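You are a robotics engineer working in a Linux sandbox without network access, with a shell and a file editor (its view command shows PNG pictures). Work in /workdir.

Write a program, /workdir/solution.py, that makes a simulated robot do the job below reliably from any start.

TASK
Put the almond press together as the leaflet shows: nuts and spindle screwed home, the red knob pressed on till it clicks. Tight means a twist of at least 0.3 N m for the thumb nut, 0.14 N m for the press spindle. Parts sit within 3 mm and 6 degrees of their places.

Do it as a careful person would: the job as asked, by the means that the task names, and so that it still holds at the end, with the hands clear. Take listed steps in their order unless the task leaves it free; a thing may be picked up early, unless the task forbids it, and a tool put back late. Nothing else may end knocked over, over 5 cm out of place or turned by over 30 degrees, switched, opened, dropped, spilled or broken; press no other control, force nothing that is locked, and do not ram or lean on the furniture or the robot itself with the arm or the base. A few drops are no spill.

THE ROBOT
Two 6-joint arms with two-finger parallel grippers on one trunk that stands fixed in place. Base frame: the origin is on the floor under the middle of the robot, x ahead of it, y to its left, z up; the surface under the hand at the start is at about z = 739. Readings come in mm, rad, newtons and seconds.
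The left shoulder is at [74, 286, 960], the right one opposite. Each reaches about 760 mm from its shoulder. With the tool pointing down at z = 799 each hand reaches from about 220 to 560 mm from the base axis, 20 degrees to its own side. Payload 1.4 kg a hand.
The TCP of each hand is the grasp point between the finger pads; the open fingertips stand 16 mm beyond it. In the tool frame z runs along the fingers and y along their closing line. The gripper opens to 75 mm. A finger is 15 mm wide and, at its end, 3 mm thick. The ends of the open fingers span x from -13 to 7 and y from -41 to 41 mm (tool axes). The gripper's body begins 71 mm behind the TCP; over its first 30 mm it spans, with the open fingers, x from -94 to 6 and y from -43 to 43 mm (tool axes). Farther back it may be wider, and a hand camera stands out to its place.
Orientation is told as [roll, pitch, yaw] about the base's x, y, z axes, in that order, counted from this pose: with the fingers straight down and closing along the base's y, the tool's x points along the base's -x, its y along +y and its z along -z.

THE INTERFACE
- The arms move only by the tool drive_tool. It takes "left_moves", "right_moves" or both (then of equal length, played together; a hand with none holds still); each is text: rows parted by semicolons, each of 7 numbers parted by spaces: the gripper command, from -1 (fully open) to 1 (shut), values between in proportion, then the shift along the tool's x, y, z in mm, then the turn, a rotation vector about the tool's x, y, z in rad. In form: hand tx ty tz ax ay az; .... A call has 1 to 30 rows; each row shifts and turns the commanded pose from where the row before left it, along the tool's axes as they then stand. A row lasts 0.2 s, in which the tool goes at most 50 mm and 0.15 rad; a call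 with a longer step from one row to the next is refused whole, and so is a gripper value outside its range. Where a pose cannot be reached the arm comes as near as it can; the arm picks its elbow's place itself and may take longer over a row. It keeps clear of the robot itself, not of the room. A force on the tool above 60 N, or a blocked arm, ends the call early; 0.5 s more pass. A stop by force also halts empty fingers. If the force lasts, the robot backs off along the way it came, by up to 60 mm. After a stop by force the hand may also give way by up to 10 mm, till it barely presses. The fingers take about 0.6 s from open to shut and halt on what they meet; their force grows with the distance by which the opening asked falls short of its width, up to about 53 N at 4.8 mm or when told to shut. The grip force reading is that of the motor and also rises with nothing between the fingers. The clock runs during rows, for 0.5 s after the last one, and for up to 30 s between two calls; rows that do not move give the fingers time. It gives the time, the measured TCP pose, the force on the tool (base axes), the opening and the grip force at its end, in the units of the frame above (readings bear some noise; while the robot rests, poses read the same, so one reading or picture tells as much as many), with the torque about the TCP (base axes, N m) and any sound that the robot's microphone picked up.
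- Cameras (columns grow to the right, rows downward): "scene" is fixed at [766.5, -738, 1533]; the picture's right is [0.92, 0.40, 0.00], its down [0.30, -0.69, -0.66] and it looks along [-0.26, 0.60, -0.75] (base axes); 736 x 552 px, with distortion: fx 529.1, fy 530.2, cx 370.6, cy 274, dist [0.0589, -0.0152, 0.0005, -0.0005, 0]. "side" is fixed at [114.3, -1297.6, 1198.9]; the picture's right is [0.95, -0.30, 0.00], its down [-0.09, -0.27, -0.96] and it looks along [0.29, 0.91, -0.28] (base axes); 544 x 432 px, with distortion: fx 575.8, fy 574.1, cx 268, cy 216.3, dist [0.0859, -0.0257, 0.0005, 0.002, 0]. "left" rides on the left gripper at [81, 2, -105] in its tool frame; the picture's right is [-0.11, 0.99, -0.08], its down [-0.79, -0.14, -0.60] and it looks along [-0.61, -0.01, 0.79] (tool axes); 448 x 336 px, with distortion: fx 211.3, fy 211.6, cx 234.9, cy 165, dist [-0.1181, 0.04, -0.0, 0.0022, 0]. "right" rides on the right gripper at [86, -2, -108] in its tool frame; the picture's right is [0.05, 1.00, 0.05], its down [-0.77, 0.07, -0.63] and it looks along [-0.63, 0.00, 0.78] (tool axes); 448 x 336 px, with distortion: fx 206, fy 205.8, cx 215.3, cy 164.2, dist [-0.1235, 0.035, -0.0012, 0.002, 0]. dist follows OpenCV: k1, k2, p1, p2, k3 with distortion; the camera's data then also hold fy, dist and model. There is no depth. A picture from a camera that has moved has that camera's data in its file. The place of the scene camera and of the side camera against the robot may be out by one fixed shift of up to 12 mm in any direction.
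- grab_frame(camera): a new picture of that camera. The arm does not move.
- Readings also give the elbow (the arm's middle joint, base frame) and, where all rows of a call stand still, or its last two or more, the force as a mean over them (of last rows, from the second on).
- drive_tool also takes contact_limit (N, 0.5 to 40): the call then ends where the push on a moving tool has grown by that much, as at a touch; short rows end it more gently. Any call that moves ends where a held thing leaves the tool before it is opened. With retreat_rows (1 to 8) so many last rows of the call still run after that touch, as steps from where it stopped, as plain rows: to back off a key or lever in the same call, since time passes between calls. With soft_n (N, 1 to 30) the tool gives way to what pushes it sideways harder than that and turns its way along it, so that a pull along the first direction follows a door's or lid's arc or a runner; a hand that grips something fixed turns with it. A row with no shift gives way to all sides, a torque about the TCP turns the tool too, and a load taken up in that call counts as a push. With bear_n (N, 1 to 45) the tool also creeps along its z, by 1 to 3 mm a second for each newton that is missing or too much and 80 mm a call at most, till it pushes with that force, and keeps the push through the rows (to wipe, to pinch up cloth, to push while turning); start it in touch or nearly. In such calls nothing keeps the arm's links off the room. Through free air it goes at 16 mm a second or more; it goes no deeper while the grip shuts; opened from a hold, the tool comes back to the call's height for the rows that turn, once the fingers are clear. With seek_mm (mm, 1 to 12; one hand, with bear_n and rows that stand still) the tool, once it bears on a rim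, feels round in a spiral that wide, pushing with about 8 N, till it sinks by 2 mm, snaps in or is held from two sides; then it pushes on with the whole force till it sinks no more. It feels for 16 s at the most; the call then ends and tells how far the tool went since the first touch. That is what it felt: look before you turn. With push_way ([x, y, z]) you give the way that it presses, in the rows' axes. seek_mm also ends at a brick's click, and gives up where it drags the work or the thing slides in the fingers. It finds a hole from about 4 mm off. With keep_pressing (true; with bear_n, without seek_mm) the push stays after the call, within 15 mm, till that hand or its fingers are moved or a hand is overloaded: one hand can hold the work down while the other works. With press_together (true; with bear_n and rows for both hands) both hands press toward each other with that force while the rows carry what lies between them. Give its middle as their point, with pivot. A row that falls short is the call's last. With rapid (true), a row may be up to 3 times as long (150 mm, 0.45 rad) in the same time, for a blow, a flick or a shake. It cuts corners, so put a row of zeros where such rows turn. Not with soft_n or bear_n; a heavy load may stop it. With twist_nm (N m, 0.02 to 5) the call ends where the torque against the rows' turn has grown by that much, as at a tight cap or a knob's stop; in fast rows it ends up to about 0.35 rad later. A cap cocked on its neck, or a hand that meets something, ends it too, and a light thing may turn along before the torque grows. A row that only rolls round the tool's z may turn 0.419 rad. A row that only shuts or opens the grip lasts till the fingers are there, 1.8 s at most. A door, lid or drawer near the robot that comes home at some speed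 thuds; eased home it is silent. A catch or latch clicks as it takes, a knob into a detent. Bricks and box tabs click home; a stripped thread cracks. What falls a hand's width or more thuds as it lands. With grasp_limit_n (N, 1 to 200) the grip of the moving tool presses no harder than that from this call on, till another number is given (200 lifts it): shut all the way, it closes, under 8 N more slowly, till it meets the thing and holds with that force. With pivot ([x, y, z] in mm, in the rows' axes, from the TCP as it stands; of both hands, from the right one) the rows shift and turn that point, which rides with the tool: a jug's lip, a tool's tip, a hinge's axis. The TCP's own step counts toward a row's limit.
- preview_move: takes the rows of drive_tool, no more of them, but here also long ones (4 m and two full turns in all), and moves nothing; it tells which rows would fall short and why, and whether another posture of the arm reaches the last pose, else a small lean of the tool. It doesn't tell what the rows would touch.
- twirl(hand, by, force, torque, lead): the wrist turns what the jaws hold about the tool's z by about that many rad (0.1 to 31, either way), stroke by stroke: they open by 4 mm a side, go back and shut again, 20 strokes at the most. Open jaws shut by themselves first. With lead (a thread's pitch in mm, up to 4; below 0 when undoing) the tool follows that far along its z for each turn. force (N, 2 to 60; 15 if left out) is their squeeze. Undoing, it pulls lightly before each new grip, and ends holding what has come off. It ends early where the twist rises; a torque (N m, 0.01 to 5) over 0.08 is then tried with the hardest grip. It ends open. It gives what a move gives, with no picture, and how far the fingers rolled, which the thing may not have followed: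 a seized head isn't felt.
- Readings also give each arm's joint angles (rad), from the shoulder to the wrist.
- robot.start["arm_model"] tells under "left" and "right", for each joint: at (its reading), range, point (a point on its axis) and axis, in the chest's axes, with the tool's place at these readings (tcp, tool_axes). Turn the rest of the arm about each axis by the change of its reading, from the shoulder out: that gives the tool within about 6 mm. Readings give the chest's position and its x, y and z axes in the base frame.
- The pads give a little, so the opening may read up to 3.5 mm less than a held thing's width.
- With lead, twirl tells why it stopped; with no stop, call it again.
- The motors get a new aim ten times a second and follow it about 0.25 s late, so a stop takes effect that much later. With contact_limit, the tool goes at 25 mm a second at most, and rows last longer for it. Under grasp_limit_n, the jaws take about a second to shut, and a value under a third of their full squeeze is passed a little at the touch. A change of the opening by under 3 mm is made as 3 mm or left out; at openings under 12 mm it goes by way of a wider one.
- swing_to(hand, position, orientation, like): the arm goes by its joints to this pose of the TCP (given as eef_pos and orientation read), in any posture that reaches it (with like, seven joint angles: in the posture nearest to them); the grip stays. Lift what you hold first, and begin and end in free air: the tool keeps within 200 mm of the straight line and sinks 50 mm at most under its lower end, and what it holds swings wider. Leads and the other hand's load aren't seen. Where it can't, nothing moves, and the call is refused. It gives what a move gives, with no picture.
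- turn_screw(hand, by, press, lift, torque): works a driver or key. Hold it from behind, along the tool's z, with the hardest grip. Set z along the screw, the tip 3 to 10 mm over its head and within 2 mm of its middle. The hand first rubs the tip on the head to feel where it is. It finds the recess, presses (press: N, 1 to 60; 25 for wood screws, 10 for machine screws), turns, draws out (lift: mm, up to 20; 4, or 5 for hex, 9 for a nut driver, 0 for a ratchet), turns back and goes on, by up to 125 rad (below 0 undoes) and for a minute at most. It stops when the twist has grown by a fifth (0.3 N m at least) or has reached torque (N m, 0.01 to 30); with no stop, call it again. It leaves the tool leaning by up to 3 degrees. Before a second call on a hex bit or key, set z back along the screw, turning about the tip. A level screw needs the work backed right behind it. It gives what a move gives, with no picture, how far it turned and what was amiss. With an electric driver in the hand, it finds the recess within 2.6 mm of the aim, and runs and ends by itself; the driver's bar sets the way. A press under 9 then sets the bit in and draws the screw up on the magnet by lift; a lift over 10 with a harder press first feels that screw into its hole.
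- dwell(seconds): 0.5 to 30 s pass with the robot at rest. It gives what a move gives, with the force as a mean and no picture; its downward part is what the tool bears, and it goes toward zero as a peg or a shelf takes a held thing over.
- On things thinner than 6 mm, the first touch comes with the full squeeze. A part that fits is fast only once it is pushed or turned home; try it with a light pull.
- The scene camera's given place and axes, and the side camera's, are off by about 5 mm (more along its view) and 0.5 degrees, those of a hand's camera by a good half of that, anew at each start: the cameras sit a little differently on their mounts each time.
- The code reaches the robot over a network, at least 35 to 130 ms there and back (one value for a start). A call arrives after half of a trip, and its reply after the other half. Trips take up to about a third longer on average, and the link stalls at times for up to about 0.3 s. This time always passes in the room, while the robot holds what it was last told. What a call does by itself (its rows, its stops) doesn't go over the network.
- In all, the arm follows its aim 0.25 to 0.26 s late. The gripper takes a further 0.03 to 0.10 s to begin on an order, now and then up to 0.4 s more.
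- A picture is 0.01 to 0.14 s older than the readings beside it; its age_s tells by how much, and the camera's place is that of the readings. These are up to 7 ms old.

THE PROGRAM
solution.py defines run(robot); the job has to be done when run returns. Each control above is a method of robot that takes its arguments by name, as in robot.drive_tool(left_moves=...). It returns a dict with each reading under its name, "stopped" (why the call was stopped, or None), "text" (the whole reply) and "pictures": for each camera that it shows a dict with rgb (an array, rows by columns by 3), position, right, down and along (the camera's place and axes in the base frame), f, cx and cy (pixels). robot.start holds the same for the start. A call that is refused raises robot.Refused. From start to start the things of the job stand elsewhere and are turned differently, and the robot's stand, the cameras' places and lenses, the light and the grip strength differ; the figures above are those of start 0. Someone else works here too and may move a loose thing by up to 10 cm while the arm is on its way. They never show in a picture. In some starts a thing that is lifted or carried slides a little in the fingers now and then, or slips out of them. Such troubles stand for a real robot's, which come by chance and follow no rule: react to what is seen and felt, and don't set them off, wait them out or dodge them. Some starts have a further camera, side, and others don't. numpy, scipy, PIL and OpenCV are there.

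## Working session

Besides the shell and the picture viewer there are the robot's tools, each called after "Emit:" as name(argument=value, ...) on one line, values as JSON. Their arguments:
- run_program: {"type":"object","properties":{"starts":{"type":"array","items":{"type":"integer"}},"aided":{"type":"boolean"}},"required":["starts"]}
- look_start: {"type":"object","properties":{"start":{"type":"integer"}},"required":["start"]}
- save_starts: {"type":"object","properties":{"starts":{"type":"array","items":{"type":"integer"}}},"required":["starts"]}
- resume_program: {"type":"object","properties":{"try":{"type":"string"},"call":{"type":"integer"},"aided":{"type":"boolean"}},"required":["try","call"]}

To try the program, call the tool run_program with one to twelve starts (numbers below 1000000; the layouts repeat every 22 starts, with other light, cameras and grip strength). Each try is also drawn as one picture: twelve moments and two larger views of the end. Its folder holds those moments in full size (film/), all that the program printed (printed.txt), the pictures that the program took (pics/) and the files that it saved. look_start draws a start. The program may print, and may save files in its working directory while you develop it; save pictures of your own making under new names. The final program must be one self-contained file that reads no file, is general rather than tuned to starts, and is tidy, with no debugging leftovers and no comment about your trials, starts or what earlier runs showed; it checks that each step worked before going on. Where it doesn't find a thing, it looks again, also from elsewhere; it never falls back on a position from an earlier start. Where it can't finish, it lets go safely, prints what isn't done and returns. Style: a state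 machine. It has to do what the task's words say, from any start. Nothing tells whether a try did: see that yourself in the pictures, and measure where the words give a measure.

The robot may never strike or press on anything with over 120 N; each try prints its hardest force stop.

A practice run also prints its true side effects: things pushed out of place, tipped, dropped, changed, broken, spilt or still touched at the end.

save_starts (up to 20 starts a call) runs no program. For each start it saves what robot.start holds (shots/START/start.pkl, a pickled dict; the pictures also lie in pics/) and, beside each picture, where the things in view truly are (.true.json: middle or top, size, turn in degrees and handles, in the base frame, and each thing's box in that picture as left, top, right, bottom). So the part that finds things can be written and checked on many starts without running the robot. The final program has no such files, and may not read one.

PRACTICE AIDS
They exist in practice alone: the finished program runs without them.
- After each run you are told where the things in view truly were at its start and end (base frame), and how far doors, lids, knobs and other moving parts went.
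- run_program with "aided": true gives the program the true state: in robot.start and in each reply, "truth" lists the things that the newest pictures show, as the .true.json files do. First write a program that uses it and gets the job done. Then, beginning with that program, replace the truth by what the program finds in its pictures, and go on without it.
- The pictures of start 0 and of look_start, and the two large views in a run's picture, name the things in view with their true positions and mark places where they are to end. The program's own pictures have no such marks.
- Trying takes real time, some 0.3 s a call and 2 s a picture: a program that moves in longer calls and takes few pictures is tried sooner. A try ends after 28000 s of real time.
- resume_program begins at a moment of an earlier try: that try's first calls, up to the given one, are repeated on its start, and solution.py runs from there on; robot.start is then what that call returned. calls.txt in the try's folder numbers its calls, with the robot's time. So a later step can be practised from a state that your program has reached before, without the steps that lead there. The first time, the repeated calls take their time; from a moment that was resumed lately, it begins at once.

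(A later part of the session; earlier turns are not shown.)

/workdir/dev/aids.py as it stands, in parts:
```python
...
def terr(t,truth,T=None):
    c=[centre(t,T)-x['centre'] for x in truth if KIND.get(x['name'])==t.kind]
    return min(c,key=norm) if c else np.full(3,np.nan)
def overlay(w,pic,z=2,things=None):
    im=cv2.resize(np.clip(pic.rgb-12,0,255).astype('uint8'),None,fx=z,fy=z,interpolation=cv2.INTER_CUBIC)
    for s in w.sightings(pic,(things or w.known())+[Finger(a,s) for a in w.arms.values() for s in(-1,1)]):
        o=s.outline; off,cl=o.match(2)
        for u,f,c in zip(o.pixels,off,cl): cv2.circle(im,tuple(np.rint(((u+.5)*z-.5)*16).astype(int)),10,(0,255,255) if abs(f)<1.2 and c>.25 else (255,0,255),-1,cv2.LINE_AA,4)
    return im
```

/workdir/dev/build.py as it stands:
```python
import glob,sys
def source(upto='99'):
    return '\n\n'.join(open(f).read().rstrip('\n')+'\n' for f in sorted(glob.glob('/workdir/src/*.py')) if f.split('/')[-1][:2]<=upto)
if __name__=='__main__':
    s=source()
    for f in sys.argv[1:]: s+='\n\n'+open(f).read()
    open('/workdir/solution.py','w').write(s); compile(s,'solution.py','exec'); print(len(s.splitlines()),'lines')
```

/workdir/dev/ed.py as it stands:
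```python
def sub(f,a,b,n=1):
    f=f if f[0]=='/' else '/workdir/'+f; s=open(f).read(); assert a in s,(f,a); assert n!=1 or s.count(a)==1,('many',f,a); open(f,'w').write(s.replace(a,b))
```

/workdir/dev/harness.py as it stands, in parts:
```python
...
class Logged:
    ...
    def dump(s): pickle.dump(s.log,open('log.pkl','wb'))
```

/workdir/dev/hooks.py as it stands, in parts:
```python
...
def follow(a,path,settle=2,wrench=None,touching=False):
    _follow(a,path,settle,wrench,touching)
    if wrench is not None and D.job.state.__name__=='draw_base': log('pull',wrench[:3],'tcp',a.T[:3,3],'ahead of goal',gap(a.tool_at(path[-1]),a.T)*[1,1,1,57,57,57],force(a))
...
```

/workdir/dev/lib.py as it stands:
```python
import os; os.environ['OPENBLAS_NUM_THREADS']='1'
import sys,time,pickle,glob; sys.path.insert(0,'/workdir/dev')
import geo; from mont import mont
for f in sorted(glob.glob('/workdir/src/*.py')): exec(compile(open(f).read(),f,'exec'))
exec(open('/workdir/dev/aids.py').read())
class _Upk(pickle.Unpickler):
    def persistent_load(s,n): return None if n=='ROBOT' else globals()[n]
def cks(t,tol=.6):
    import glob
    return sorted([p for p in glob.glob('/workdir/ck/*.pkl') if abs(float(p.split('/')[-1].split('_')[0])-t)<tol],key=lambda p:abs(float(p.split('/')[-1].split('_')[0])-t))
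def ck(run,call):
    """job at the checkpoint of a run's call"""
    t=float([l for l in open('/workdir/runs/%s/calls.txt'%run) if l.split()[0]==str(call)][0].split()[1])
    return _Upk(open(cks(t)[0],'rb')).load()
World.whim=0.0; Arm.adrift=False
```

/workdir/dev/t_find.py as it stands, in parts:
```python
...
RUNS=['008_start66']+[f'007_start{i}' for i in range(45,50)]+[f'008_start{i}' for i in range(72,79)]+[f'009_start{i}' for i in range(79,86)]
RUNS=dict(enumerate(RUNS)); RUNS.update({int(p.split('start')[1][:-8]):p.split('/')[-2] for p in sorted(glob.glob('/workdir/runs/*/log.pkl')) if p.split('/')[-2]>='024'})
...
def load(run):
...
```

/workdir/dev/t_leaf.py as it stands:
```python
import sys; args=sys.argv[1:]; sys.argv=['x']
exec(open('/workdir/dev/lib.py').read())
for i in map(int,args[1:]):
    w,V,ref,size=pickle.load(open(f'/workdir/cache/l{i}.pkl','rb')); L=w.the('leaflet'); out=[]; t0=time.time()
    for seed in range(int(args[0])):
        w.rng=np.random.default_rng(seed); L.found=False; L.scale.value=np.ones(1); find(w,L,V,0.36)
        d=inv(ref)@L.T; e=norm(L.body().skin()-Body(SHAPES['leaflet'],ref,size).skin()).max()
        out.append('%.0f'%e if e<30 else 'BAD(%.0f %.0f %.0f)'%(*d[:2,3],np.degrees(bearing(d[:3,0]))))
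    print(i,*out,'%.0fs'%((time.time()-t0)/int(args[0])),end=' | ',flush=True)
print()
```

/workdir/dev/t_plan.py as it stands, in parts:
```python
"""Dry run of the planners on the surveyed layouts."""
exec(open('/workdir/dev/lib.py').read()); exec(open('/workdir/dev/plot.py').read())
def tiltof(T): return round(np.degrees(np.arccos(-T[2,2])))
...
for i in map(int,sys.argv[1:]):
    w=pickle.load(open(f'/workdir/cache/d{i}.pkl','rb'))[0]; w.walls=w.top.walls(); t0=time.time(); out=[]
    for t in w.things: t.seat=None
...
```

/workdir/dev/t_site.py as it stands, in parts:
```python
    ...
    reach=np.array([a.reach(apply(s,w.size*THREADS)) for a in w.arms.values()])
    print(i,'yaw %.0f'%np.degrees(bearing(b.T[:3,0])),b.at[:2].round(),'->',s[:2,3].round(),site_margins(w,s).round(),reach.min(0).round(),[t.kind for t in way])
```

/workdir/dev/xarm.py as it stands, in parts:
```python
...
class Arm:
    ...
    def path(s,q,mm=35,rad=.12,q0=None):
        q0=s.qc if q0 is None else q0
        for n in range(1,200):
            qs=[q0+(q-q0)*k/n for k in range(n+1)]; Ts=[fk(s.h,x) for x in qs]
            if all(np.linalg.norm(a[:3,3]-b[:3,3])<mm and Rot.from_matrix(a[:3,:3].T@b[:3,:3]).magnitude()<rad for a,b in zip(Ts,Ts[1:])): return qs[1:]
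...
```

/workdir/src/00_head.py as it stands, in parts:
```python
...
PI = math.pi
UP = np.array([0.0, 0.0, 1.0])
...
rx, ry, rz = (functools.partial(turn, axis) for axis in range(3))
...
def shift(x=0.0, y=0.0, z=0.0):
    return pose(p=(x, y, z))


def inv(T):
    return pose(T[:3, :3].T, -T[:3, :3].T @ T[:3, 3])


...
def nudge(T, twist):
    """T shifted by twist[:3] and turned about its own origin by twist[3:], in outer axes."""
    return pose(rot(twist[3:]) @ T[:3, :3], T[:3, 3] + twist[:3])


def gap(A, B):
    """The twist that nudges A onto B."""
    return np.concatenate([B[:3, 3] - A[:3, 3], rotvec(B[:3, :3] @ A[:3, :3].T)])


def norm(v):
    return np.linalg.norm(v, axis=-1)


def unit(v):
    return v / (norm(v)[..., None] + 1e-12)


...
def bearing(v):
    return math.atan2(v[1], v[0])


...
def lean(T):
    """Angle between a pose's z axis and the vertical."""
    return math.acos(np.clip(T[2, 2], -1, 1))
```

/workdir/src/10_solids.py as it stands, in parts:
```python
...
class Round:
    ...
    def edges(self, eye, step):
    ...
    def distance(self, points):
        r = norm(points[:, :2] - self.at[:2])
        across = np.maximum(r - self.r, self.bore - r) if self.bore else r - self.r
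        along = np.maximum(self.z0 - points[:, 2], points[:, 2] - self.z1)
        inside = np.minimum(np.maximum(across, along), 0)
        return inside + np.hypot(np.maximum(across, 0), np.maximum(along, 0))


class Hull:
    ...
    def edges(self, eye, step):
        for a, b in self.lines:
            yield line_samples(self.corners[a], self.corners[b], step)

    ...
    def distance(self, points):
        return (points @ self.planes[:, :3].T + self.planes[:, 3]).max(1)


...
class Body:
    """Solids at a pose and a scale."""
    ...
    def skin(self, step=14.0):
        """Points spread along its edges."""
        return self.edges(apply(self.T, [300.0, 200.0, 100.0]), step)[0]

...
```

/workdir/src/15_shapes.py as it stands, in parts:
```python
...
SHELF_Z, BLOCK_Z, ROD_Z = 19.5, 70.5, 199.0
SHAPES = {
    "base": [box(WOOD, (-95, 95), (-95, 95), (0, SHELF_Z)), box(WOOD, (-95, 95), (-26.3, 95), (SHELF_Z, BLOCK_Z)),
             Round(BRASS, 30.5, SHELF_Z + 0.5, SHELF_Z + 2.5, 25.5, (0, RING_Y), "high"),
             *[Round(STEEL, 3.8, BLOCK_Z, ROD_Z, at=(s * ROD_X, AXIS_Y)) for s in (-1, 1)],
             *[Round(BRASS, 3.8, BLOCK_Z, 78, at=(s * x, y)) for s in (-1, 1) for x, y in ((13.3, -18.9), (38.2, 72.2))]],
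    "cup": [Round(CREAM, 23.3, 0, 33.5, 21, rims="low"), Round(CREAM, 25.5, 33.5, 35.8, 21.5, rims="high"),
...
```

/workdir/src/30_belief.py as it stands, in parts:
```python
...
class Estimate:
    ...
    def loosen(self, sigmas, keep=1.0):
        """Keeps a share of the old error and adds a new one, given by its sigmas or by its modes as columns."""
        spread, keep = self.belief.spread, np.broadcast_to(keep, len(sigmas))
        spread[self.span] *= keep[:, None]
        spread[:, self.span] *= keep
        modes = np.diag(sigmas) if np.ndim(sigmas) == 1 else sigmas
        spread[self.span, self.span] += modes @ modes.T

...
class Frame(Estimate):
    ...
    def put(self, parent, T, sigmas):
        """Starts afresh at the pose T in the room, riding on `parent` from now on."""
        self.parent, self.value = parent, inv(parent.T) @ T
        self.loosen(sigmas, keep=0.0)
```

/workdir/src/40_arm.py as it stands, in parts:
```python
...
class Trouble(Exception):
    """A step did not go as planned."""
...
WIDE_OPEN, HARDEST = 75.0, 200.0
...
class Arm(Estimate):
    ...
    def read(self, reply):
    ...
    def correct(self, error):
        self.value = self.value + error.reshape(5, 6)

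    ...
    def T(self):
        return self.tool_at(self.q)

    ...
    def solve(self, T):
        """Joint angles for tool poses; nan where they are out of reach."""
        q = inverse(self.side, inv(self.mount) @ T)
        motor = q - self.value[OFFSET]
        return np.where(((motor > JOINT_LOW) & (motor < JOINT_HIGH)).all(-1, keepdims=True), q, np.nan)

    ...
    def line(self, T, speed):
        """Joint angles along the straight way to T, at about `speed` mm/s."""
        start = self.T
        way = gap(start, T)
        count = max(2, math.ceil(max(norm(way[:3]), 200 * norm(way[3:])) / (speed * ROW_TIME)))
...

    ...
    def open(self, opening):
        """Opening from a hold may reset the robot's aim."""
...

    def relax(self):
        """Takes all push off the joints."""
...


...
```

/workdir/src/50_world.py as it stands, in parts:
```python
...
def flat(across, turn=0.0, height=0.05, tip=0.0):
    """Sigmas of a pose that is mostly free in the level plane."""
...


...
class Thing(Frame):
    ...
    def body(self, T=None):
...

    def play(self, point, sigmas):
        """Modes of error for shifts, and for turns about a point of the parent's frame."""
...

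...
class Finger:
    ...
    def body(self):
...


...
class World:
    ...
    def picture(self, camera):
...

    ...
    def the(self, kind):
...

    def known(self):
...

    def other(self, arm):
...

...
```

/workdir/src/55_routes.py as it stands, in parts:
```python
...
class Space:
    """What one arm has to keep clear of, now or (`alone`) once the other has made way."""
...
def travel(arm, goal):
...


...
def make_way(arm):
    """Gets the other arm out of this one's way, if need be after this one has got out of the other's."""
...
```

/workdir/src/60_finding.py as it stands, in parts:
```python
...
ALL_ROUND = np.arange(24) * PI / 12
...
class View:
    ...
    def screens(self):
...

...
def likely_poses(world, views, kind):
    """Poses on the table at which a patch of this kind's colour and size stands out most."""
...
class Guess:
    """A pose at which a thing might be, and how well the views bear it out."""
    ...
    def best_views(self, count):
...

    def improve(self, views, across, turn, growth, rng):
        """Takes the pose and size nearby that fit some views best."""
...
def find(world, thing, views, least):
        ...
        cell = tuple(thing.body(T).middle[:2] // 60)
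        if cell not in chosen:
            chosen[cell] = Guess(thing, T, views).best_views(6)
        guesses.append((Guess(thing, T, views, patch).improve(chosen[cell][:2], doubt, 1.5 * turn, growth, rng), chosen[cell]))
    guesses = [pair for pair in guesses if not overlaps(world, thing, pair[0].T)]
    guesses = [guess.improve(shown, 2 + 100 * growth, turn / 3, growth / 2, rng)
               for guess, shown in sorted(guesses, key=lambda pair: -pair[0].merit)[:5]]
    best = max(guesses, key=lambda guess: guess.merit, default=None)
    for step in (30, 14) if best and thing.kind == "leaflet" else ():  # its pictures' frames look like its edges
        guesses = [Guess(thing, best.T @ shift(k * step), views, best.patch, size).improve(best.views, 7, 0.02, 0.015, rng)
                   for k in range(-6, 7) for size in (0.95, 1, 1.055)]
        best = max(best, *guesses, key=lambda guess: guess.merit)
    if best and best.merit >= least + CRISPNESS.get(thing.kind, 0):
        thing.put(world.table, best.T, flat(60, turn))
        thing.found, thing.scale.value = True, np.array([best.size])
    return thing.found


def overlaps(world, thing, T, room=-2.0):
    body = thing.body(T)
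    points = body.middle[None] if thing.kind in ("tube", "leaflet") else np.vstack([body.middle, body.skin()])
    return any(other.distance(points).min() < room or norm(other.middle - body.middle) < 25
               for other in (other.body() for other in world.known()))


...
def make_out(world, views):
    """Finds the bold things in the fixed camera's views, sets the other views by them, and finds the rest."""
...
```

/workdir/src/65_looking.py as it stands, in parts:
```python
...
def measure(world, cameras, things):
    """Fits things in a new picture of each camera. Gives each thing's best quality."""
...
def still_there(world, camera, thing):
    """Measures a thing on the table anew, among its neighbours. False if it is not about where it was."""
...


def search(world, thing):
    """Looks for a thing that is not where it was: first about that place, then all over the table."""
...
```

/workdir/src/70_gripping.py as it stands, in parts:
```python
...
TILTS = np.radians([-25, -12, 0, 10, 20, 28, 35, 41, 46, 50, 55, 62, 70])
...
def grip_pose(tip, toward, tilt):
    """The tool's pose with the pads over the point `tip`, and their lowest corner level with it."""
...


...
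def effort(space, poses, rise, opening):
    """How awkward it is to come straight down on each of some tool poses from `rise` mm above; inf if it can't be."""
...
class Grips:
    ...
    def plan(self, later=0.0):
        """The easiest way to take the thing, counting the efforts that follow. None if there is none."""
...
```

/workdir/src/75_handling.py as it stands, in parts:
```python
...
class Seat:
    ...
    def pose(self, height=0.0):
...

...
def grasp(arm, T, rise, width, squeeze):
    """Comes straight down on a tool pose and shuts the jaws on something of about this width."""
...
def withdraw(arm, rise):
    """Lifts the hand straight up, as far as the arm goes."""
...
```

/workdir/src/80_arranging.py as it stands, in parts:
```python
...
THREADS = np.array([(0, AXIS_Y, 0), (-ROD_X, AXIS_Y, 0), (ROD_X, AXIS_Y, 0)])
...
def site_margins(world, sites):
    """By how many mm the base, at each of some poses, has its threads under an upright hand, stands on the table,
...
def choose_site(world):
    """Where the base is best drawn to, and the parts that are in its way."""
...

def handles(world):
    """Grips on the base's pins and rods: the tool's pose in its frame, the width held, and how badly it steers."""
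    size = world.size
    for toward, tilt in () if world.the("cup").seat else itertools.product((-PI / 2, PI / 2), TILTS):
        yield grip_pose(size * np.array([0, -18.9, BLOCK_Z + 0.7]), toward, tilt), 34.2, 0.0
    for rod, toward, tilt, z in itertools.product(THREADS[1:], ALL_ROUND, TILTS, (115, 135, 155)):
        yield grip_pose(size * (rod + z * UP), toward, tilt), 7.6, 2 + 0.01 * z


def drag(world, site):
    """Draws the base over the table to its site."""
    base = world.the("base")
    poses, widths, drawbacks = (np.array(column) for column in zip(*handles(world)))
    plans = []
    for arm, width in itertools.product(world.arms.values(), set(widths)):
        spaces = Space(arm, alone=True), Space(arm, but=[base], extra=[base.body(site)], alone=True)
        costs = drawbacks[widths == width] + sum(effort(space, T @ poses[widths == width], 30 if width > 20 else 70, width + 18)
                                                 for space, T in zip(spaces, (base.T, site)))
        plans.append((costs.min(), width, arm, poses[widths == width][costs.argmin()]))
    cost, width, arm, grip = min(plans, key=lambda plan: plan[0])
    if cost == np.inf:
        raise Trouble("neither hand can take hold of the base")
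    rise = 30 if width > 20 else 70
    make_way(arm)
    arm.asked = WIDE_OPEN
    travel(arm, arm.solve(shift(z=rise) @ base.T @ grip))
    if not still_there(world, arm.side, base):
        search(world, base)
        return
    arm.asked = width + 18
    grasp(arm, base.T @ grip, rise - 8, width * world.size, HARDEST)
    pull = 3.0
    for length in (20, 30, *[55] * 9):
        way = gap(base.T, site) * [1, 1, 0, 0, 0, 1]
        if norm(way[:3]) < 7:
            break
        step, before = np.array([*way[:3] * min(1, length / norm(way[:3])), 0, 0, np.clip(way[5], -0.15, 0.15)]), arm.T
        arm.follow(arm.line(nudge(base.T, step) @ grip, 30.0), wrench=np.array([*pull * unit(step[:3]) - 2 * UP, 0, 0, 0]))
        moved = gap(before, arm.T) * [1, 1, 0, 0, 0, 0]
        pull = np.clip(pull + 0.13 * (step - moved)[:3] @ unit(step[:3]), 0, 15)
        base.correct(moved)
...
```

```bash
cd /workdir && grep "pull\|measure\|grasp\|TROUBLE\|Error" runs/030*/dev.log | sed -E 's/ +/ /g; s/ lean.*tilt/ tilt/; s/\[ /[/g' | cut -c1-190 | head -60
```

```text
 119 285 < grasp left miss [-0. -1. -1.5] open 7.4 tilt 28 q [-0. 0.7 1.2 0.8 0.1 0.2] F [-1.1 -0.7 -0.7] M [-0.08, 0.03, -0.01]
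 120 287 pull [-3. -0.3 -2. ] tcp [563.6 264.4 907.2] ahead of goal [9.4 1.4 2. -0.1 -2.3 0.1] F [15.1 0.7 1.4] M [0.07, 0.19, -0.04]
 121 287 < measure base 0.59 base at [609. 194. 733.] tilt 3 yaw 90.0/92
 122 289 pull [-4.2 -0.5 -2. ] tcp [556.2 265.6 907.9] ahead of goal [14.7 -0.7 2.3 -0.2 -3.4 0. ] F [16.7 -0.3 -0.5] M [0.04, -0.37, 0.25]
 123 289 < measure base 0.54 base at [607. 198. 733.] tilt 4 yaw 90.0/94
 124 292 pull [-7.1 -1.1 -2. ] tcp [528.6 265.7 909.8] ahead of goal [13.9 -0.6 4.2 0.8 -3.4 -0. ] F [16.8 -0.4 -0.6] M [0.44, -0.59, -0.04]
 125 292 < measure base 0.38 base at [579. 198. 733.] tilt 10 yaw 94.0/94
 126 294 pull [-10.7 -1.8 -2. ] tcp [498.2 263.5 910.7] ahead of goal [10.9 -1.8 5.1 1. -3.1 -1. ] F [15.6 -1. -1.4] M [0.88, -1.06, 0.08]
 127 294 < measure base 0.32 base at [549. 196. 733.] tilt 19 yaw 91.0/94
 128 297 pull [-13.8 -2.5 -2. ] tcp [453.9 261.7 910.2] ahead of goal [-3.2 -0.7 4.6 1.4 -0.6 -1.1] F [14.7 -0.9 1.6] M [1.02, -0.88, 0.2]
 129 297 < measure base 0.28 base at [504. 194. 733.] tilt 22 yaw 88.0/94
 130 300 pull [-14.7 -3.2 -2. ] tcp [406.4 260.6 905.8] ahead of goal [-6.6 2. 0.2 1.3 0.6 0.3] F [14. 1.7 2.2] M [0.8, -1.0, 0.28]
 131 300 < measure base 0.22 base at [457. 193. 733.] tilt 33 yaw 84.0/94
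 132 303 pull [-14.3 -4.4 -2. ] tcp [343. 260.3 892.9] ahead of goal [-23.8 7.2 -12.7 1.3 5.5 3.2] F [11.5 2.7 -0.4] M [0.69, -0.8, 0.59]
 133 303 < measure base 0.17 base at [394. 193. 733.] tilt 47 yaw 84.0/94
 134 306 pull [-11.4 -8.5 -2. ] tcp [262. 242.7 879. ] ahead of goal [-50.4 6.2 -26.6 0.8 12.5 7.2] F [10.2 2.7 -7.2] M [0.63, 0.06, 1.13]
 135 306 < measure base 0.12 base at [313. 175. 733.] tilt 57 yaw 86.0/94
 137 307 > recover TROUBLE the left arm stopped: out of reach
 159 358 < grasp left miss [-0.8 0.6 -0.2] open 33.9 tilt 28 q [-0.4 0.5 1.8 0.3 -0.1 -0.3] F [-2. -0.5 5.2] M [-0.06, -0.12, 0.02]
 160 360 pull [-3. 0.1 -2. ] tcp [474.5 153.2 824.1] ahead of goal [15.3 -1.8 3.3 -0.5 -3.4 -0. ] F [13.7 -3.7 -2.3] M [0.22, 0.36, -0.2]
 161 360 < measure base 0.78 base at [461. 158. 732.] tilt 1 yaw 86.0/86
 162 362 pull [-4.9 0.1 -2. ] tcp [465.4 151.5 826.9] ahead of goal [18.8 -5.6 6.2 -0.9 -4.7 -1.1] F [14.7 -3.8 -4.7] M [0.43, -0.37, -0.16]
 163 362 < measure base 0.60 base at [454. 161. 732.] tilt 4 yaw 84.0/85
 164 366 pull [-7.6 -0.1 -2. ] tcp [445.2 152.1 840.1] ahead of goal [30.5 -7.3 19.4 -1.4 -7.5 -1.2] F [16.6 -2.6 0.6] M [0.22, -0.42, -0.38]
 165 366 < measure base 0.23 base at [434. 162. 732.] tilt 13 yaw 84.0/85
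 166 369 pull [-12.1 -0.2 -2. ] tcp [424.5 151.6 848.1] ahead of goal [29.9 -7.9 27.5 -2.1 -7.7 -1.5] F [17. 0.2 6.8] M [0.26, -0.39, -0.32]
 167 369 < measure base 0.15 base at [414. 161. 732.] tilt 21 yaw 84.0/85
 168 373 pull [-15. -0.3 -2. ] tcp [404.9 153.7 852.4] ahead of goal [31. -5.3 31.8 -2.2 -8.1 0.6] F [20. 1.1 10.6] M [0.04, -0.23, -0.2]
 169 373 < measure base 0.21 base at [394. 163. 732.] tilt 25 yaw 86.0/85
 170 376 pull [-15. -1.1 -2. ] tcp [403.3 152.5 851.5] ahead of goal [38.1 -6.4 30.8 -2.4 -8.3 0.5] F [17.7 3.4 15.8] M [0.2, -0.04, -0.16]
 171 376 < measure base 0.22 base at [392. 162. 732.] tilt 25 yaw 86.0/85
 172 379 pull [-15. -0.7 -2. ] tcp [403.3 152.5 851.4] ahead of goal [38. -6.3 30.7 -2.4 -8.4 0.6] F [20.1 3.1 17.5] M [0.19, 0.11, -0.23]
 173 379 < measure base 0.16 base at [392. 162. 732.] tilt 25 yaw 86.0/85
 174 383 pull [-15. -0.7 -2. ] tcp [403.4 152.3 851.3] ahead of goal [38.1 -6.5 30.6 -2.4 -8.5 0.5] F [20. 3.5 16.6] M [0.1, 0.06, -0.22]
 175 383 < measure base 0.27 base at [393. 162. 732.] tilt 25 yaw 86.0/85
 176 386 pull [-15. -0.7 -2. ] tcp [403.4 152.4 851.1] ahead of goal [38.1 -6.5 30.4 -2.4 -8.4 0.6] F [17.9 3.1 16.1] M [0.09, -0.14, -0.2]
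 177 386 < measure base 0.29 base at [392. 162. 732.] tilt 25 yaw 86.0/85
 178 389 pull [-15. -0.7 -2. ] tcp [403.3 152.5 851.2] ahead of goal [38.1 -6.4 30.5 -2.4 -8.5 0.6] F [18.6 3.9 14.7] M [-0.02, -0.14, -0.26]
 179 389 < measure base 0.24 base at [392. 162. 732.] tilt 25 yaw 86.0/85
 180 393 pull [-15. -0.7 -2. ] tcp [403.2 152.5 851.2] ahead of goal [38. -6.3 30.5 -2.4 -8.5 0.6] F [18.3 3.4 15.4] M [0.05, -0.2, -0.2]
 181 393 < measure base 0.28 base at [392. 162. 732.] tilt 25 yaw 86.0/85
 202 442 < grasp left miss [0.4 -0. -0.2] open 33.9 tilt 28 q [-0.4 0.5 1.9 0.3 -0.1 -0.3] F [0.3 0.1 10.3] M [-0.18, 0.24, -0.07]
 203 444 pull [-3. 0.1 -2. ] tcp [455.8 154.7 822.7] ahead of goal [15.7 -1.7 1.4 -0.6 -4.1 0.1] F [13.4 -2.8 -3.1] M [0.17, 0.4, -0.12]
 204 444 < measure base 0.81 base at [444. 156. 733.] tilt 0 yaw 87.0/87
 205 446 [drive_tool] stopped in row 8 (left hand): the held thing left the tool; the commanded pose is now the measured one
 206 447 > recover TROUBLE the left arm stopped: stopped in row 8 (left hand): the held thing left the tool; the commanded pose is now the measured one
```

```bash
cd /workdir && cat dev/t_plan.py; python3 - <<'E'
import sys; sys.path.insert(0,'dev')
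s=open('src/80_arranging.py').read()
s=s[:s.index('def handles(world):')]+'''def handles(world):
    """Grips on the base's pins and rods: the tool's pose in its frame, the width held, and how readily it tips and veers."""
    size = world.size
    for toward, tilt in () if world.the("cup").seat else itertools.product((-PI / 2, PI / 2), TILTS):
        yield grip_pose(size * np.array([0, -18.9, BLOCK_Z + 0.7]), toward, tilt), 34.2, 0.0
    for rod, toward, tilt, height in itertools.product(THREADS[1:], ALL_ROUND, TILTS, (6, 25, 45, 65, 85)):
        yield grip_pose(size * (rod + (BLOCK_Z + height) * UP), toward, tilt), 7.6, 2.5 + 0.06 * height


def plan_drag(world, site):
    """The arm, the grip, its width, the room above it and the pose that the base gets to: its site or one on the way."""
    base, plans = world.the("base"), []
    poses, widths, drawbacks = (np.array(column) for column in zip(*handles(world)))
    way = gap(base.T, site)
    for arm, width in itertools.product(world.arms.values(), set(widths)):
        rise, some = 30 if width > 20 else 70, poses[widths == width]
        taking = drawbacks[widths == width] + effort(Space(arm, alone=True), base.T @ some, rise, width + 18)
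        for share in (share for share in (1, 0.75, 0.55, 0.35) if share == 1 or share * norm(way) > 50):
            end = nudge(base.T, share * way)
            costs = taking + effort(Space(arm, but=[base], extra=[base.body(end)], alone=True), end @ some, rise, width + 18)
            plans.append((costs.min() + (share < 1) + 2 * (1 - share), arm, some[costs.argmin()], width, rise, end))
    cost, *plan = min(plans, key=lambda plan: plan[0])
    if cost == np.inf:
        raise Trouble("neither hand can take hold of the base")
    return plan


def haul(arm, grip, end):
    """Slides the gripped base along, pulling the harder the more it lags and bearing down so that it does not tip."""
    world, base, pull = arm.world, arm.world.the("base"), 3.0
    for length in (15, 20, 30, *[50] * 9):
        way = gap(base.T, end) * [1, 1, 0, 0, 0, 1]
        if norm(way[:3]) < 7:
            break
        step, before = np.array([*way[:3] * min(1, length / norm(way[:3])), 0, 0, np.clip(way[5], -0.15, 0.15)]), arm.T
        bear = 3 + 8 * max(-arm.T[:3, 2] @ unit(step[:3]), 0)
        arm.follow(arm.line(nudge(base.T, step) @ grip, 30.0), wrench=np.array([*pull * unit(step[:3]) - bear * UP, 0, 0, 0]))
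        moved = gap(before, arm.T) * [1, 1, 0, 0, 0, 0]
        pull = np.clip(pull + 0.2 * (step - moved)[:3] @ unit(step[:3]), 0, 20)
        base.correct(moved)
        base.loosen(base.play(arm.T[:3, 3], flat(2, 0.15)))
        if 0 < measure(world, ["scene"], [base])[base] < 0.33:
            break
    arm.relax()


def drag(world, site):
    """Draws the base over the table toward its site."""
    base = world.the("base")
    arm, grip, width, rise, end = plan_drag(world, site)
    make_way(arm)
    arm.asked = WIDE_OPEN
    travel(arm, arm.solve(shift(z=rise) @ base.T @ grip))
    if still_there(world, arm.side, base):
        arm.asked = width + 18
        grasp(arm, base.T @ grip, rise - 8, width * world.size, HARDEST)
        haul(arm, grip, end)
        arm.open(width + 18)
        withdraw(arm, rise)
        if still_there(world, arm.side, base):
            return
    search(world, base)
'''
open('src/80_arranging.py','w').write(s)
E
cat > dev/t_drag.py <<'E'
exec(open('/workdir/dev/lib.py').read())
for i in map(int,sys.argv[1:]):
    w=pickle.load(open(f'/workdir/cache/d{i}.pkl','rb'))[0]; b=w.the('base'); out=[]; t0=time.time()
    for n in range(4):
        s,way=choose_site(w)
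        for t in way: t.found=False
        if norm(s[:3,3]-b.at)==0: break
        try: arm,grip,width,rise,end=plan_drag(w,s)
        except Trouble: out.append('NONE'); break
        out.append('%s w%.0f z%.0f tilt%.0f %.0f/%.0f'%(arm.side[0],width,grip[2,3],180-np.degrees(lean(grip)),norm(end[:3,3]-b.at),norm(s[:3,3]-b.at)))
        b.put(w.table,end,np.zeros(6))
    print(i,'yaw %.0f'%np.degrees(bearing(b.T[:3,0])),out,site_margins(w,b.T).round(),'%.0fs'%(time.time()-t0))
E
python3 dev/t_drag.py $(seq 0 19); grep -h "< measure base [0-9.]* base.* tilt 0" runs/02[3-9]*/dev.log | awk '{print $6}' | sort -n | head -12 | tr '\n' ' '
```

```text
"""Dry run of the planners on the surveyed layouts."""
exec(open('/workdir/dev/lib.py').read()); exec(open('/workdir/dev/plot.py').read())
def tiltof(T): return round(np.degrees(np.arccos(-T[2,2])))
ims=[]
for i in map(int,sys.argv[1:]):
    w=pickle.load(open(f'/workdir/cache/d{i}.pkl','rb'))[0]; w.walls=w.top.walls(); t0=time.time(); out=[]
    for t in w.things: t.seat=None
    base=w.the('base')
    try:
        for n in range(12):
            site,way=choose_site(w)
            if not way: break
            for t in way:
                r=plan_relay(w,Grips(w,t),site)
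                if r: break
            else: raise Trouble('cannot clear %s'%[t.kind for t in way])
            out.append('~%s'%t.kind); t.put(w.table,r[1],flat(1))
        out.append('site %s'%site[:2,3].round())
        poses, widths, drawbacks = (np.array(column) for column in zip(*handles(w)))
        for arm, width in itertools.product(w.arms.values(), set(widths)):
            spaces = Space(arm, alone=True), Space(arm, but=[base], extra=[base.body(site)], alone=True)
            costs = drawbacks[widths == width] + sum(effort(space, T @ poses[widths == width], 30 if width > 20 else 70, width + 18) for space, T in zip(spaces, (base.T, site)))
            if costs.min()<99: out.append('%s%d:%.1f'%(arm.side[0],width,costs.min()))
        old=base.T; base.put(w.table,site,flat(1)); im=topdown(w,[old],.3); cv2.putText(im,str(i),(5,20),0,.7,(255,0,0),2); ims.append(im)
        for kind,host,place,depth in STEPS:
            seat=Seat(w,kind,host,place,depth); t=next(t for t in w.all(kind) if not t.seat); s=kind+':'
            for n in range(6 if t.found and (kind in os.environ.get('K',kind)) else 0):
                g=Grips(w,t); f=g.fitting(seat); p=g.plan(f)
                if p: s+='%s%d/%.1f'%(p.arm.side[0],tiltof(p.grip),p.cost); break
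                if f.min()==np.inf: s+='NOFIT'; break
                r=plan_relay(w,g,site,seat)
                h=None if r or g.plan() else hindrance(w,t)
                if h:
                    r=plan_relay(w,Grips(w,h),site); s+='~'+h.kind+' '; h.put(w.table,r[1],flat(1)); continue
                if not r:
                    p=best_pull(w,g)
                    if p.cost==np.inf: s+='NORAKE'; break
                    s+='R(%s %.1f t%d L%d %d->%d)'%(p.arm.side[0],p.cost,tiltof(p.tool),norm(p.way),*remoteness(t,np.array([t.T,p.outcome]))); t.put(w.table,p.outcome,flat(1)); ims[-1]=np.minimum(ims[-1],topdown(w,[],.3)//2+127); continue
                s+='>%s%d/%.1f>'%(r[0].arm.side[0],tiltof(t.T@r[0].grip),r[0].cost); t.put(w.table,r[1],flat(1))
            out.append(s); t.put(base,seat.pose(),flat(1)); t.seat=seat; t.found=True
    except Trouble as e: out.append('TROUBLE %s'%e)
    print(i,'%.0fs'%(time.time()-t0),' '.join(out),flush=True)
mont(ims,4,'/workdir/v/a.png')
0 yaw -166 ['l w34 z88 tilt35 131/131'] [28. 45. 60.] 3s
1 yaw 79 ['r w34 z89 tilt35 92/92'] [ 37. 156. 153.] 2s
2 yaw 173 ['r w34 z86 tilt28 115/115'] [28. 44. 87.] 2s
3 yaw -110 ['l w34 z86 tilt35 283/283'] [17. 58. 31.] 3s
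4 yaw -89 ['l w34 z87 tilt28 180/180'] [ 33. 137.  23.] 3s
5 yaw 64 ['r w34 z86 tilt28 201/201'] [22. 50. 67.] 3s
6 yaw 127 ['r w34 z90 tilt35 103/103'] [57. 48. 69.] 2s
7 yaw -152 ['l w34 z91 tilt35 56/56'] [25. 50. 57.] 1s
8 yaw 90 ['l w34 z89 tilt35 268/268'] [60. 74. 79.] 3s
9 yaw -24 ['r w34 z87 tilt35 115/115'] [18. 42. 66.] 2s
10 yaw -100 ['l w34 z89 tilt28 142/142'] [18. 66. 20.] 2s
11 yaw -83 ['r w34 z87 tilt28 126/126'] [26. 42. 24.] 2s
12 yaw -89 ['l w34 z88 tilt35 139/139'] [44. 79. 38.] 2s
13 yaw 8 ['l w34 z89 tilt28 234/234'] [50. 66. 52.] 3s
14 yaw -102 ['l w34 z90 tilt35 165/165'] [19. 24. 33.] 2s
15 yaw -53 ['r w34 z91 tilt35 185/185'] [27. 58. 42.] 2s
16 yaw -76 ['r w34 z87 tilt35 176/176'] [15. 30. 25.] 2s
17 yaw -53 ['l w34 z91 tilt28 158/158'] [28. 53. 56.] 2s
18 yaw -172 ['l w34 z87 tilt28 88/88'] [36. 54. 25.] 2s
19 yaw -152 ['l w34 z87 tilt28 260/260'] [ 37. 122.  64.] 2s
0.67 0.68 0.69 0.69 0.70 0.70 0.72 0.73 0.76 0.77 0.78 0.78 
```

```bash
cd /workdir && python3 dev/t_find.py 118 119 122 && cat > /tmp/t1.py <<'E'
exec(open('/workdir/dev/lib.py').read())
w,V,TH=pickle.load(open(f'/workdir/cache/d118.pkl','rb')); L=w.the('leaflet'); L.found=False
j=ck('029_start118',112); l2=j.world.the('leaflet'); print('in run',terr(l2,TH),l2.scale.value,np.degrees(bearing(l2.T[:3,0])))
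print(plan_drag(j.world,j.site)[2:4])
T=pose(rz(np.radians(-78)),[614,543,w.level])@shift(y=-102)
for v in V: v.known=v.screens()
print([(round(float(p),2),*(inv(T)@X)[:2,3].round().tolist()) for p,X in likely_poses(w,V,'leaflet')])
g=Guess(L,T,V,0,1.06); B=g.best_views(6); print([V.index(v) for v in B]); g.improve(B,7,.02,.015,w.rng); print(g.merit,g.size,gap(T,g.T))
print([round(float(Guess(L,g.T,V,0,g.size).improve([v],.1,0,0,w.rng).merit),2) for v in B])
g2=Guess(L,l2.T,V,0,l2.scale.value[0]); B2=g2.best_views(6); print([V.index(v) for v in B2],g2.improve(B2,2,.005,.005,w.rng).merit)
L.put(w.table,g.T,np.zeros(6)); L.scale.value=np.array([g.size]); L.found=True
ims=[]
for v in B:
    w.read(v.reply); ims.append(cv2.resize(overlay(w,v.picture,1),(448,336)))
cv2.imwrite('/workdir/v/a.png',np.vstack([np.hstack(ims[:3]),np.hstack((ims+ims)[3:6])])[...,::-1])
E
python3 /tmp/t1.py
```

```text
118 20s ds -0.001 z -1.0 err [-6.  2.] [1.1 0.9] leaf [-17.  30.] 0.98 0.32 missing ['cup'] wrong [] top 13 235 715
119 17s ds 0.006 z -4.2 err [ 3. -0.] [1.5 2.2] leaf [nan nan] 0.98 0.46 missing [] wrong [] top -12 215 840
122 15s ds 0.002 z -1.3 err [-1. -2.] [0.8 0.7] leaf [nan nan] 0.98 0.51 missing [] wrong [] top 7 280 755Traceback (most recent call last):
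  File "/tmp/t1.py", line 3, in <module>
    j=ck('029_start118',112); l2=j.world.the('leaflet'); print('in run',terr(l2,TH),l2.scale.value,np.degrees(bearing(l2.T[:3,0])))
                                 ^^^^^^^
AttributeError: 'tuple' object has no attribute 'world'
```

View /workdir/v/a.png

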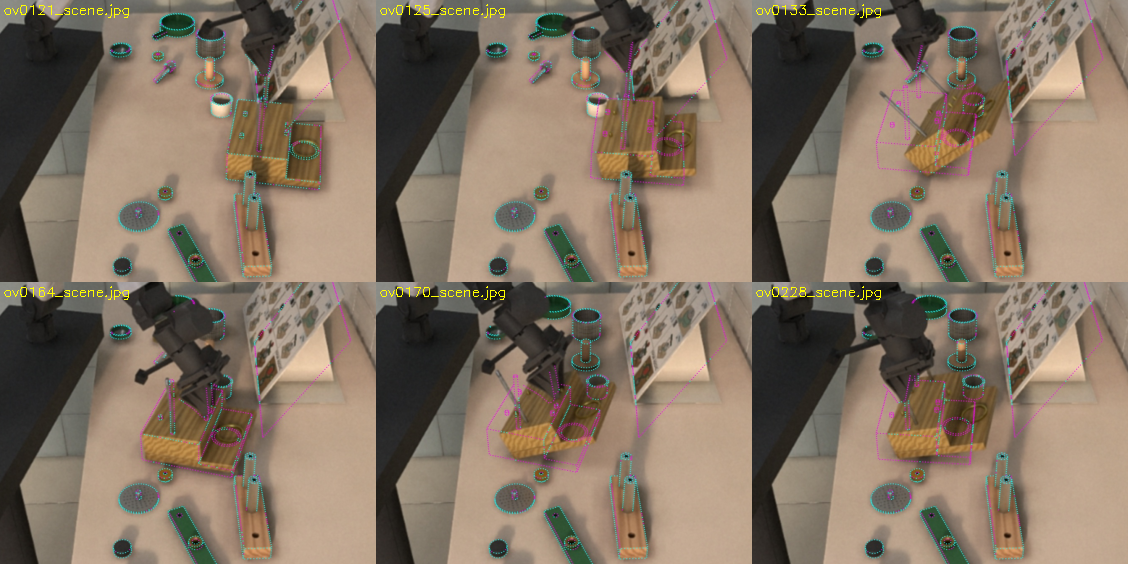

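```bash
cd /workdir && sed -i "s/j=ck('029_start118',112)/j=ck('029_start118',112)[0]/" /tmp/t1.py && python3 /tmp/t1.py
```

```text
in run [  18.78 -147.88  -16.03] [0.94] -80.7466458095855
[np.float64(7.6), 70]
[(0.19, -214.0, 26.0), (0.17, -208.0, 20.0), (0.15, -200.0, 19.0), (0.15, 26.0, 12.0), (0.13, 48.0, 8.0), (0.1, 56.0, 7.0), (0.07, 38.0, 7.0)]
[1, 4, 0, 12, 10, 3]
0.43174689888275075 1.0713602824365276 [2.16 5.05 0.   0.   0.   0.01]
[0.4, 0.39, 0.3, 0.3, 0.33, 0.23]
[1, 4, 0, 12, 10, 2] 0.1949701037251449
```

View /workdir/v/a.png

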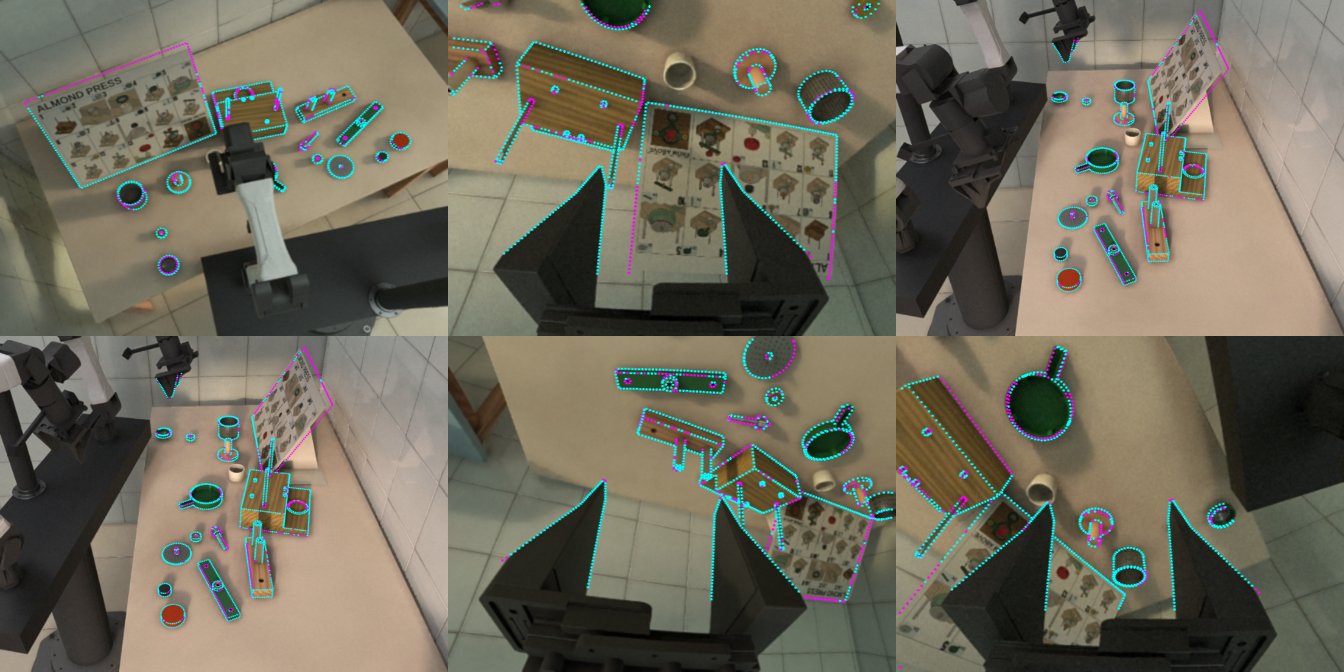

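```bash
cd /workdir && python3 - <<'E'
import sys; sys.path.insert(0,'dev')
from ed import sub
f='src/60_finding.py'
s=open(f).read()
a=s.index('    for step in (30, 14) if best'); b=s.index('    if best and best.merit >= least')
s=s[:a]+'''    if best and thing.kind == "leaflet":
        best = slide_along(world, best)
'''+s[b:]
s=s.replace('''def overlaps(world''','''def slide_along(world, best):
    """Tries the leaflet all along its foot and at several sizes, since its pictures' frames look like its edges."""
    def worth(guess):
        body = Body(SHAPES["leaflet"], guess.T, guess.size)
        return guess.merit - 0.15 * any(other.body().distance(body.skin()).min() < -8 for other in world.known())

    for step in (30, 22, 30, 14):
        views = Guess(best.thing, best.T, best.views).best_views(6)
        best = max(best, *(Guess(best.thing, best.T @ shift(k * step), views, best.patch, size).improve(views, 8, 0.025, 0.015, world.rng)
                           for k in range(-6, 7) for size in (0.94, 1, 1.06)), key=worth)
    return best


def overlaps(world''').replace('''        views = Guess(best.thing, best.T, best.views).best_views(6)
        best = max(best, *(Guess(best.thing, best.T @ shift(k * step), views, best.patch, size).improve(views, 8, 0.025, 0.015, world.rng)
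                           for k in range(-6, 7) for size in (0.94, 1, 1.06)), key=worth)
''','''        guesses = [Guess(best.thing, best.T @ shift(k * step), best.views, best.patch, size)
                   for k in range(-6, 7) for size in (0.94, 1, 1.06)]
        best = max(best, *(guess.improve(guess.views, 8, 0.025, 0.015, world.rng) for guess in guesses), key=worth)
''')
open(f,'w').write(s)
E
grep -n "def skin" -A8 src/10_solids.py | head -40
cat > /tmp/t2.py <<'E'
import sys; ids=list(map(int,sys.argv[1:])); sys.argv=['x']
exec(open('/workdir/dev/t_find.py').read())
for i in ids:
    w,V,TH=load(RUNS[i]); f0=_find
    class Stop(Exception): pass
    def find(w,t,views,least):
        if t.kind=='leaflet':
            w.robot=None
            T=pose(rz(np.radians(-78)),[*(terr(w.the('base'),TH)[:2]+[621,543]),w.level])@shift(y=-102)
            for v in views: v.picture.slope_cache={}
            pickle.dump((w,views,T,1.062),open(f'/workdir/cache/l{i}.pkl','wb')); raise Stop
        return f0(w,t,views,least)
    try: make_out(w,V)
    except Stop: pass
E
python3 /tmp/t2.py 8 96 118; (python3 dev/t_leaf.py 12 96 8 > /tmp/a.txt & python3 dev/t_leaf.py 16 118 > /tmp/b.txt; wait); cat /tmp/a.txt /tmp/b.txt
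```

```text
111:    def skin(self, step=14.0):
112-        """Points spread along its edges."""
113-        return self.edges(apply(self.T, [300.0, 200.0, 100.0]), step)[0]
114-
115-    def distance(self, points):
116-        local = self.local(points)
117-        return self.scale * np.min([s.distance(local) for s in self.solids], axis=0)
118-
119-
96 29 16 16 20 15 14 17 23 28 25 15 28 4s | 8 20 21 21 21 19 19 22 22 21 20 20 20 4s | 
118 18 22 BAD(-35 1 0) 7 18 4 9 18 BAD(-37 1 0) 9 22 BAD(-36 2 0) 19 17 BAD(-32 1 0) 20 4s | 
```

```bash
cd /workdir; python3 dev/t_find.py 118 && python3 -c "
import pickle
for o in pickle.load(open('cache/o118.pkl','rb')):
  if o[0] in('cup','basket','sieve'): print(o[:4],[tuple(round(float(x),2) for x in g[:3]) for g in o[4][:4]])"; head -12 runs/029_start118/dev.log | cut -c1-150
cat > dev/stop.py <<'E'
def stop_at(job): return len(job.seats)<8
E
python3 dev/build.py dev/x_job.py
```

```text
118 21s ds -0.000 z -1.7 err [-6.  2.] [1.7 1.5] leaf [-11.  11.] 1.03 0.41 missing ['cup'] wrong [] top 13 235 715
('sieve', 0.36, 12, True) [(5.77, 0.67, 0.37), (5.68, 0.67, 0.37), (6.36, 0.67, 0.37), (5.59, 0.67, 0.37)]
('basket', 0.36, 12, True) [(10.61, 0.57, 0.12), (19.76, 0.28, 0.17), (99.37, 0.16, 0.17), (94.29, 0.1, 0.17)]
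('cup', 0.36, 12, False) [(271.38, 0.11, 0.22), (323.51, 0.08, 0.22), (300.93, 0.07, 0.22), (297.39, 0.06, 0.22)]
('cup', 0.26, 12, False) [(340.79, 0.14, 0.13), (347.31, 0.13, 0.13), (348.12, 0.12, 0.13), (739.48, 0.06, 0.12)]
   0     0 == look_round  (ck 0) cpu 0
  30    58  < weed missing ['leaflet', 'holder', 'tube', 'tube', 'ram', 'nut', 'cap', 'sieve', 'basket', 'cup', 'spindle'] wrong []
  30    58  < weed missing ['cup'] wrong ['leaflet']
  30    58  < weed missing ['cup'] wrong ['leaflet']
  30    58 < survey size 1.010 level 730.1 base at [614. 192. 730.] lean 0.0 | relerr [-6.3  2.6 -1.9] tilt 0 yaw 90.0/90
  56   129  < weed missing [] wrong ['leaflet']
  56   129 < survey size 1.010 level 730.4 base at [613. 191. 730.] lean 0.0 | relerr [-6.7  2.  -1.7] tilt 0 yaw 90.0/90
  56   129 == make_room  (ck 56) cpu 26
  56   129 < choose_site (array([350., 160.]), ['pan', 'spindle'])
  56   129 == take pan (ck 56) cpu 29
  59   144  < track ('pan', 0.95)
  59   144 < still_there (True, 'pan at [395. 202. 732.] lean 0.0 | relerr [-0.3 -1.7  0.1] tilt 0 yaw -51.0/-51', 'size 1.008 level 731.4')
2695 lines
```

Emit:
resume_program(try="029_start118", call=149, aided=true)

```text
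start 118: the program ran to its end; ended at 1058 s after 393 calls; force stops 0; side effects: none; picture: runs/031_start118/film.png
truly, at the start (base frame, mm): press base middle [620.0, 189.0, 833.0], turned 90.0 degrees; catch cup middle [477.0, 330.0, 751.0], turned 51.0 degrees; cup strainer middle [176.0, 527.0, 745.0], turned -36.0 degrees; drip pan middle [387.0, 190.0, 744.0], turned -51.0 degrees; sieve plate middle [372.0, -44.0, 742.0], turned -152.0 degrees; pulp basket middle [407.0, 592.0, 761.0], turned 108.0 degrees; press ram middle [428.0, 452.0, 765.0], turned -6.0 degrees; thrust cap middle [376.0, -174.0, 739.0], turned -179.0 degrees; press yoke middle [503.0, -145.0, 742.0], turned 124.0 degrees; spacer tube middle [579.0, 3.0, 788.0], turned 140.0 degrees; spacer tube middle [593.0, -58.0, 788.0], turned 139.0 degrees; press spindle middle [477.0, 28.0, 743.0], turned -110.0 degrees; press knob middle [416.0, -246.0, 740.0], turned -3.0 degrees; thumb nut middle [411.0, 21.0, 741.0], turned -141.0 degrees; thumb nut middle [277.0, 531.0, 741.0], turned -37.0 degrees; almond press leaflet middle [621.0, 543.0, 873.0], turned -78.0 degrees
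truly, at the end (base frame, mm): press base middle [432.0, 187.0, 833.0], turned 98.0 degrees; catch cup middle [494.0, 196.0, 772.0], turned -30.0 degrees; cup strainer middle [493.0, 196.0, 788.0], turned -78.0 degrees; drip pan middle [419.0, 185.0, 816.0], turned 98.0 degrees; sieve plate middle [398.0, 183.0, 819.0], turned -135.0 degrees; pulp basket middle [399.0, 183.0, 843.0], turned 37.0 degrees; press ram middle [400.0, 183.0, 846.0], turned -38.0 degrees; thrust cap middle [400.0, 183.0, 877.0], turned -143.0 degrees; press yoke middle [503.0, -145.0, 742.0], turned 124.0 degrees; spacer tube middle [579.0, 3.0, 788.0], turned 140.0 degrees; spacer tube middle [593.0, -58.0, 788.0], turned 139.0 degrees; press spindle middle [315.0, 452.0, 743.0], turned -16.0 degrees; press knob middle [416.0, -246.0, 740.0], turned -3.0 degrees; thumb nut middle [411.0, 21.0, 741.0], turned -141.0 degrees; thumb nut middle [277.0, 531.0, 741.0], turned -37.0 degrees; spindle holder middle [593.0, -58.0, 747.0], turned -77.0 degrees
```

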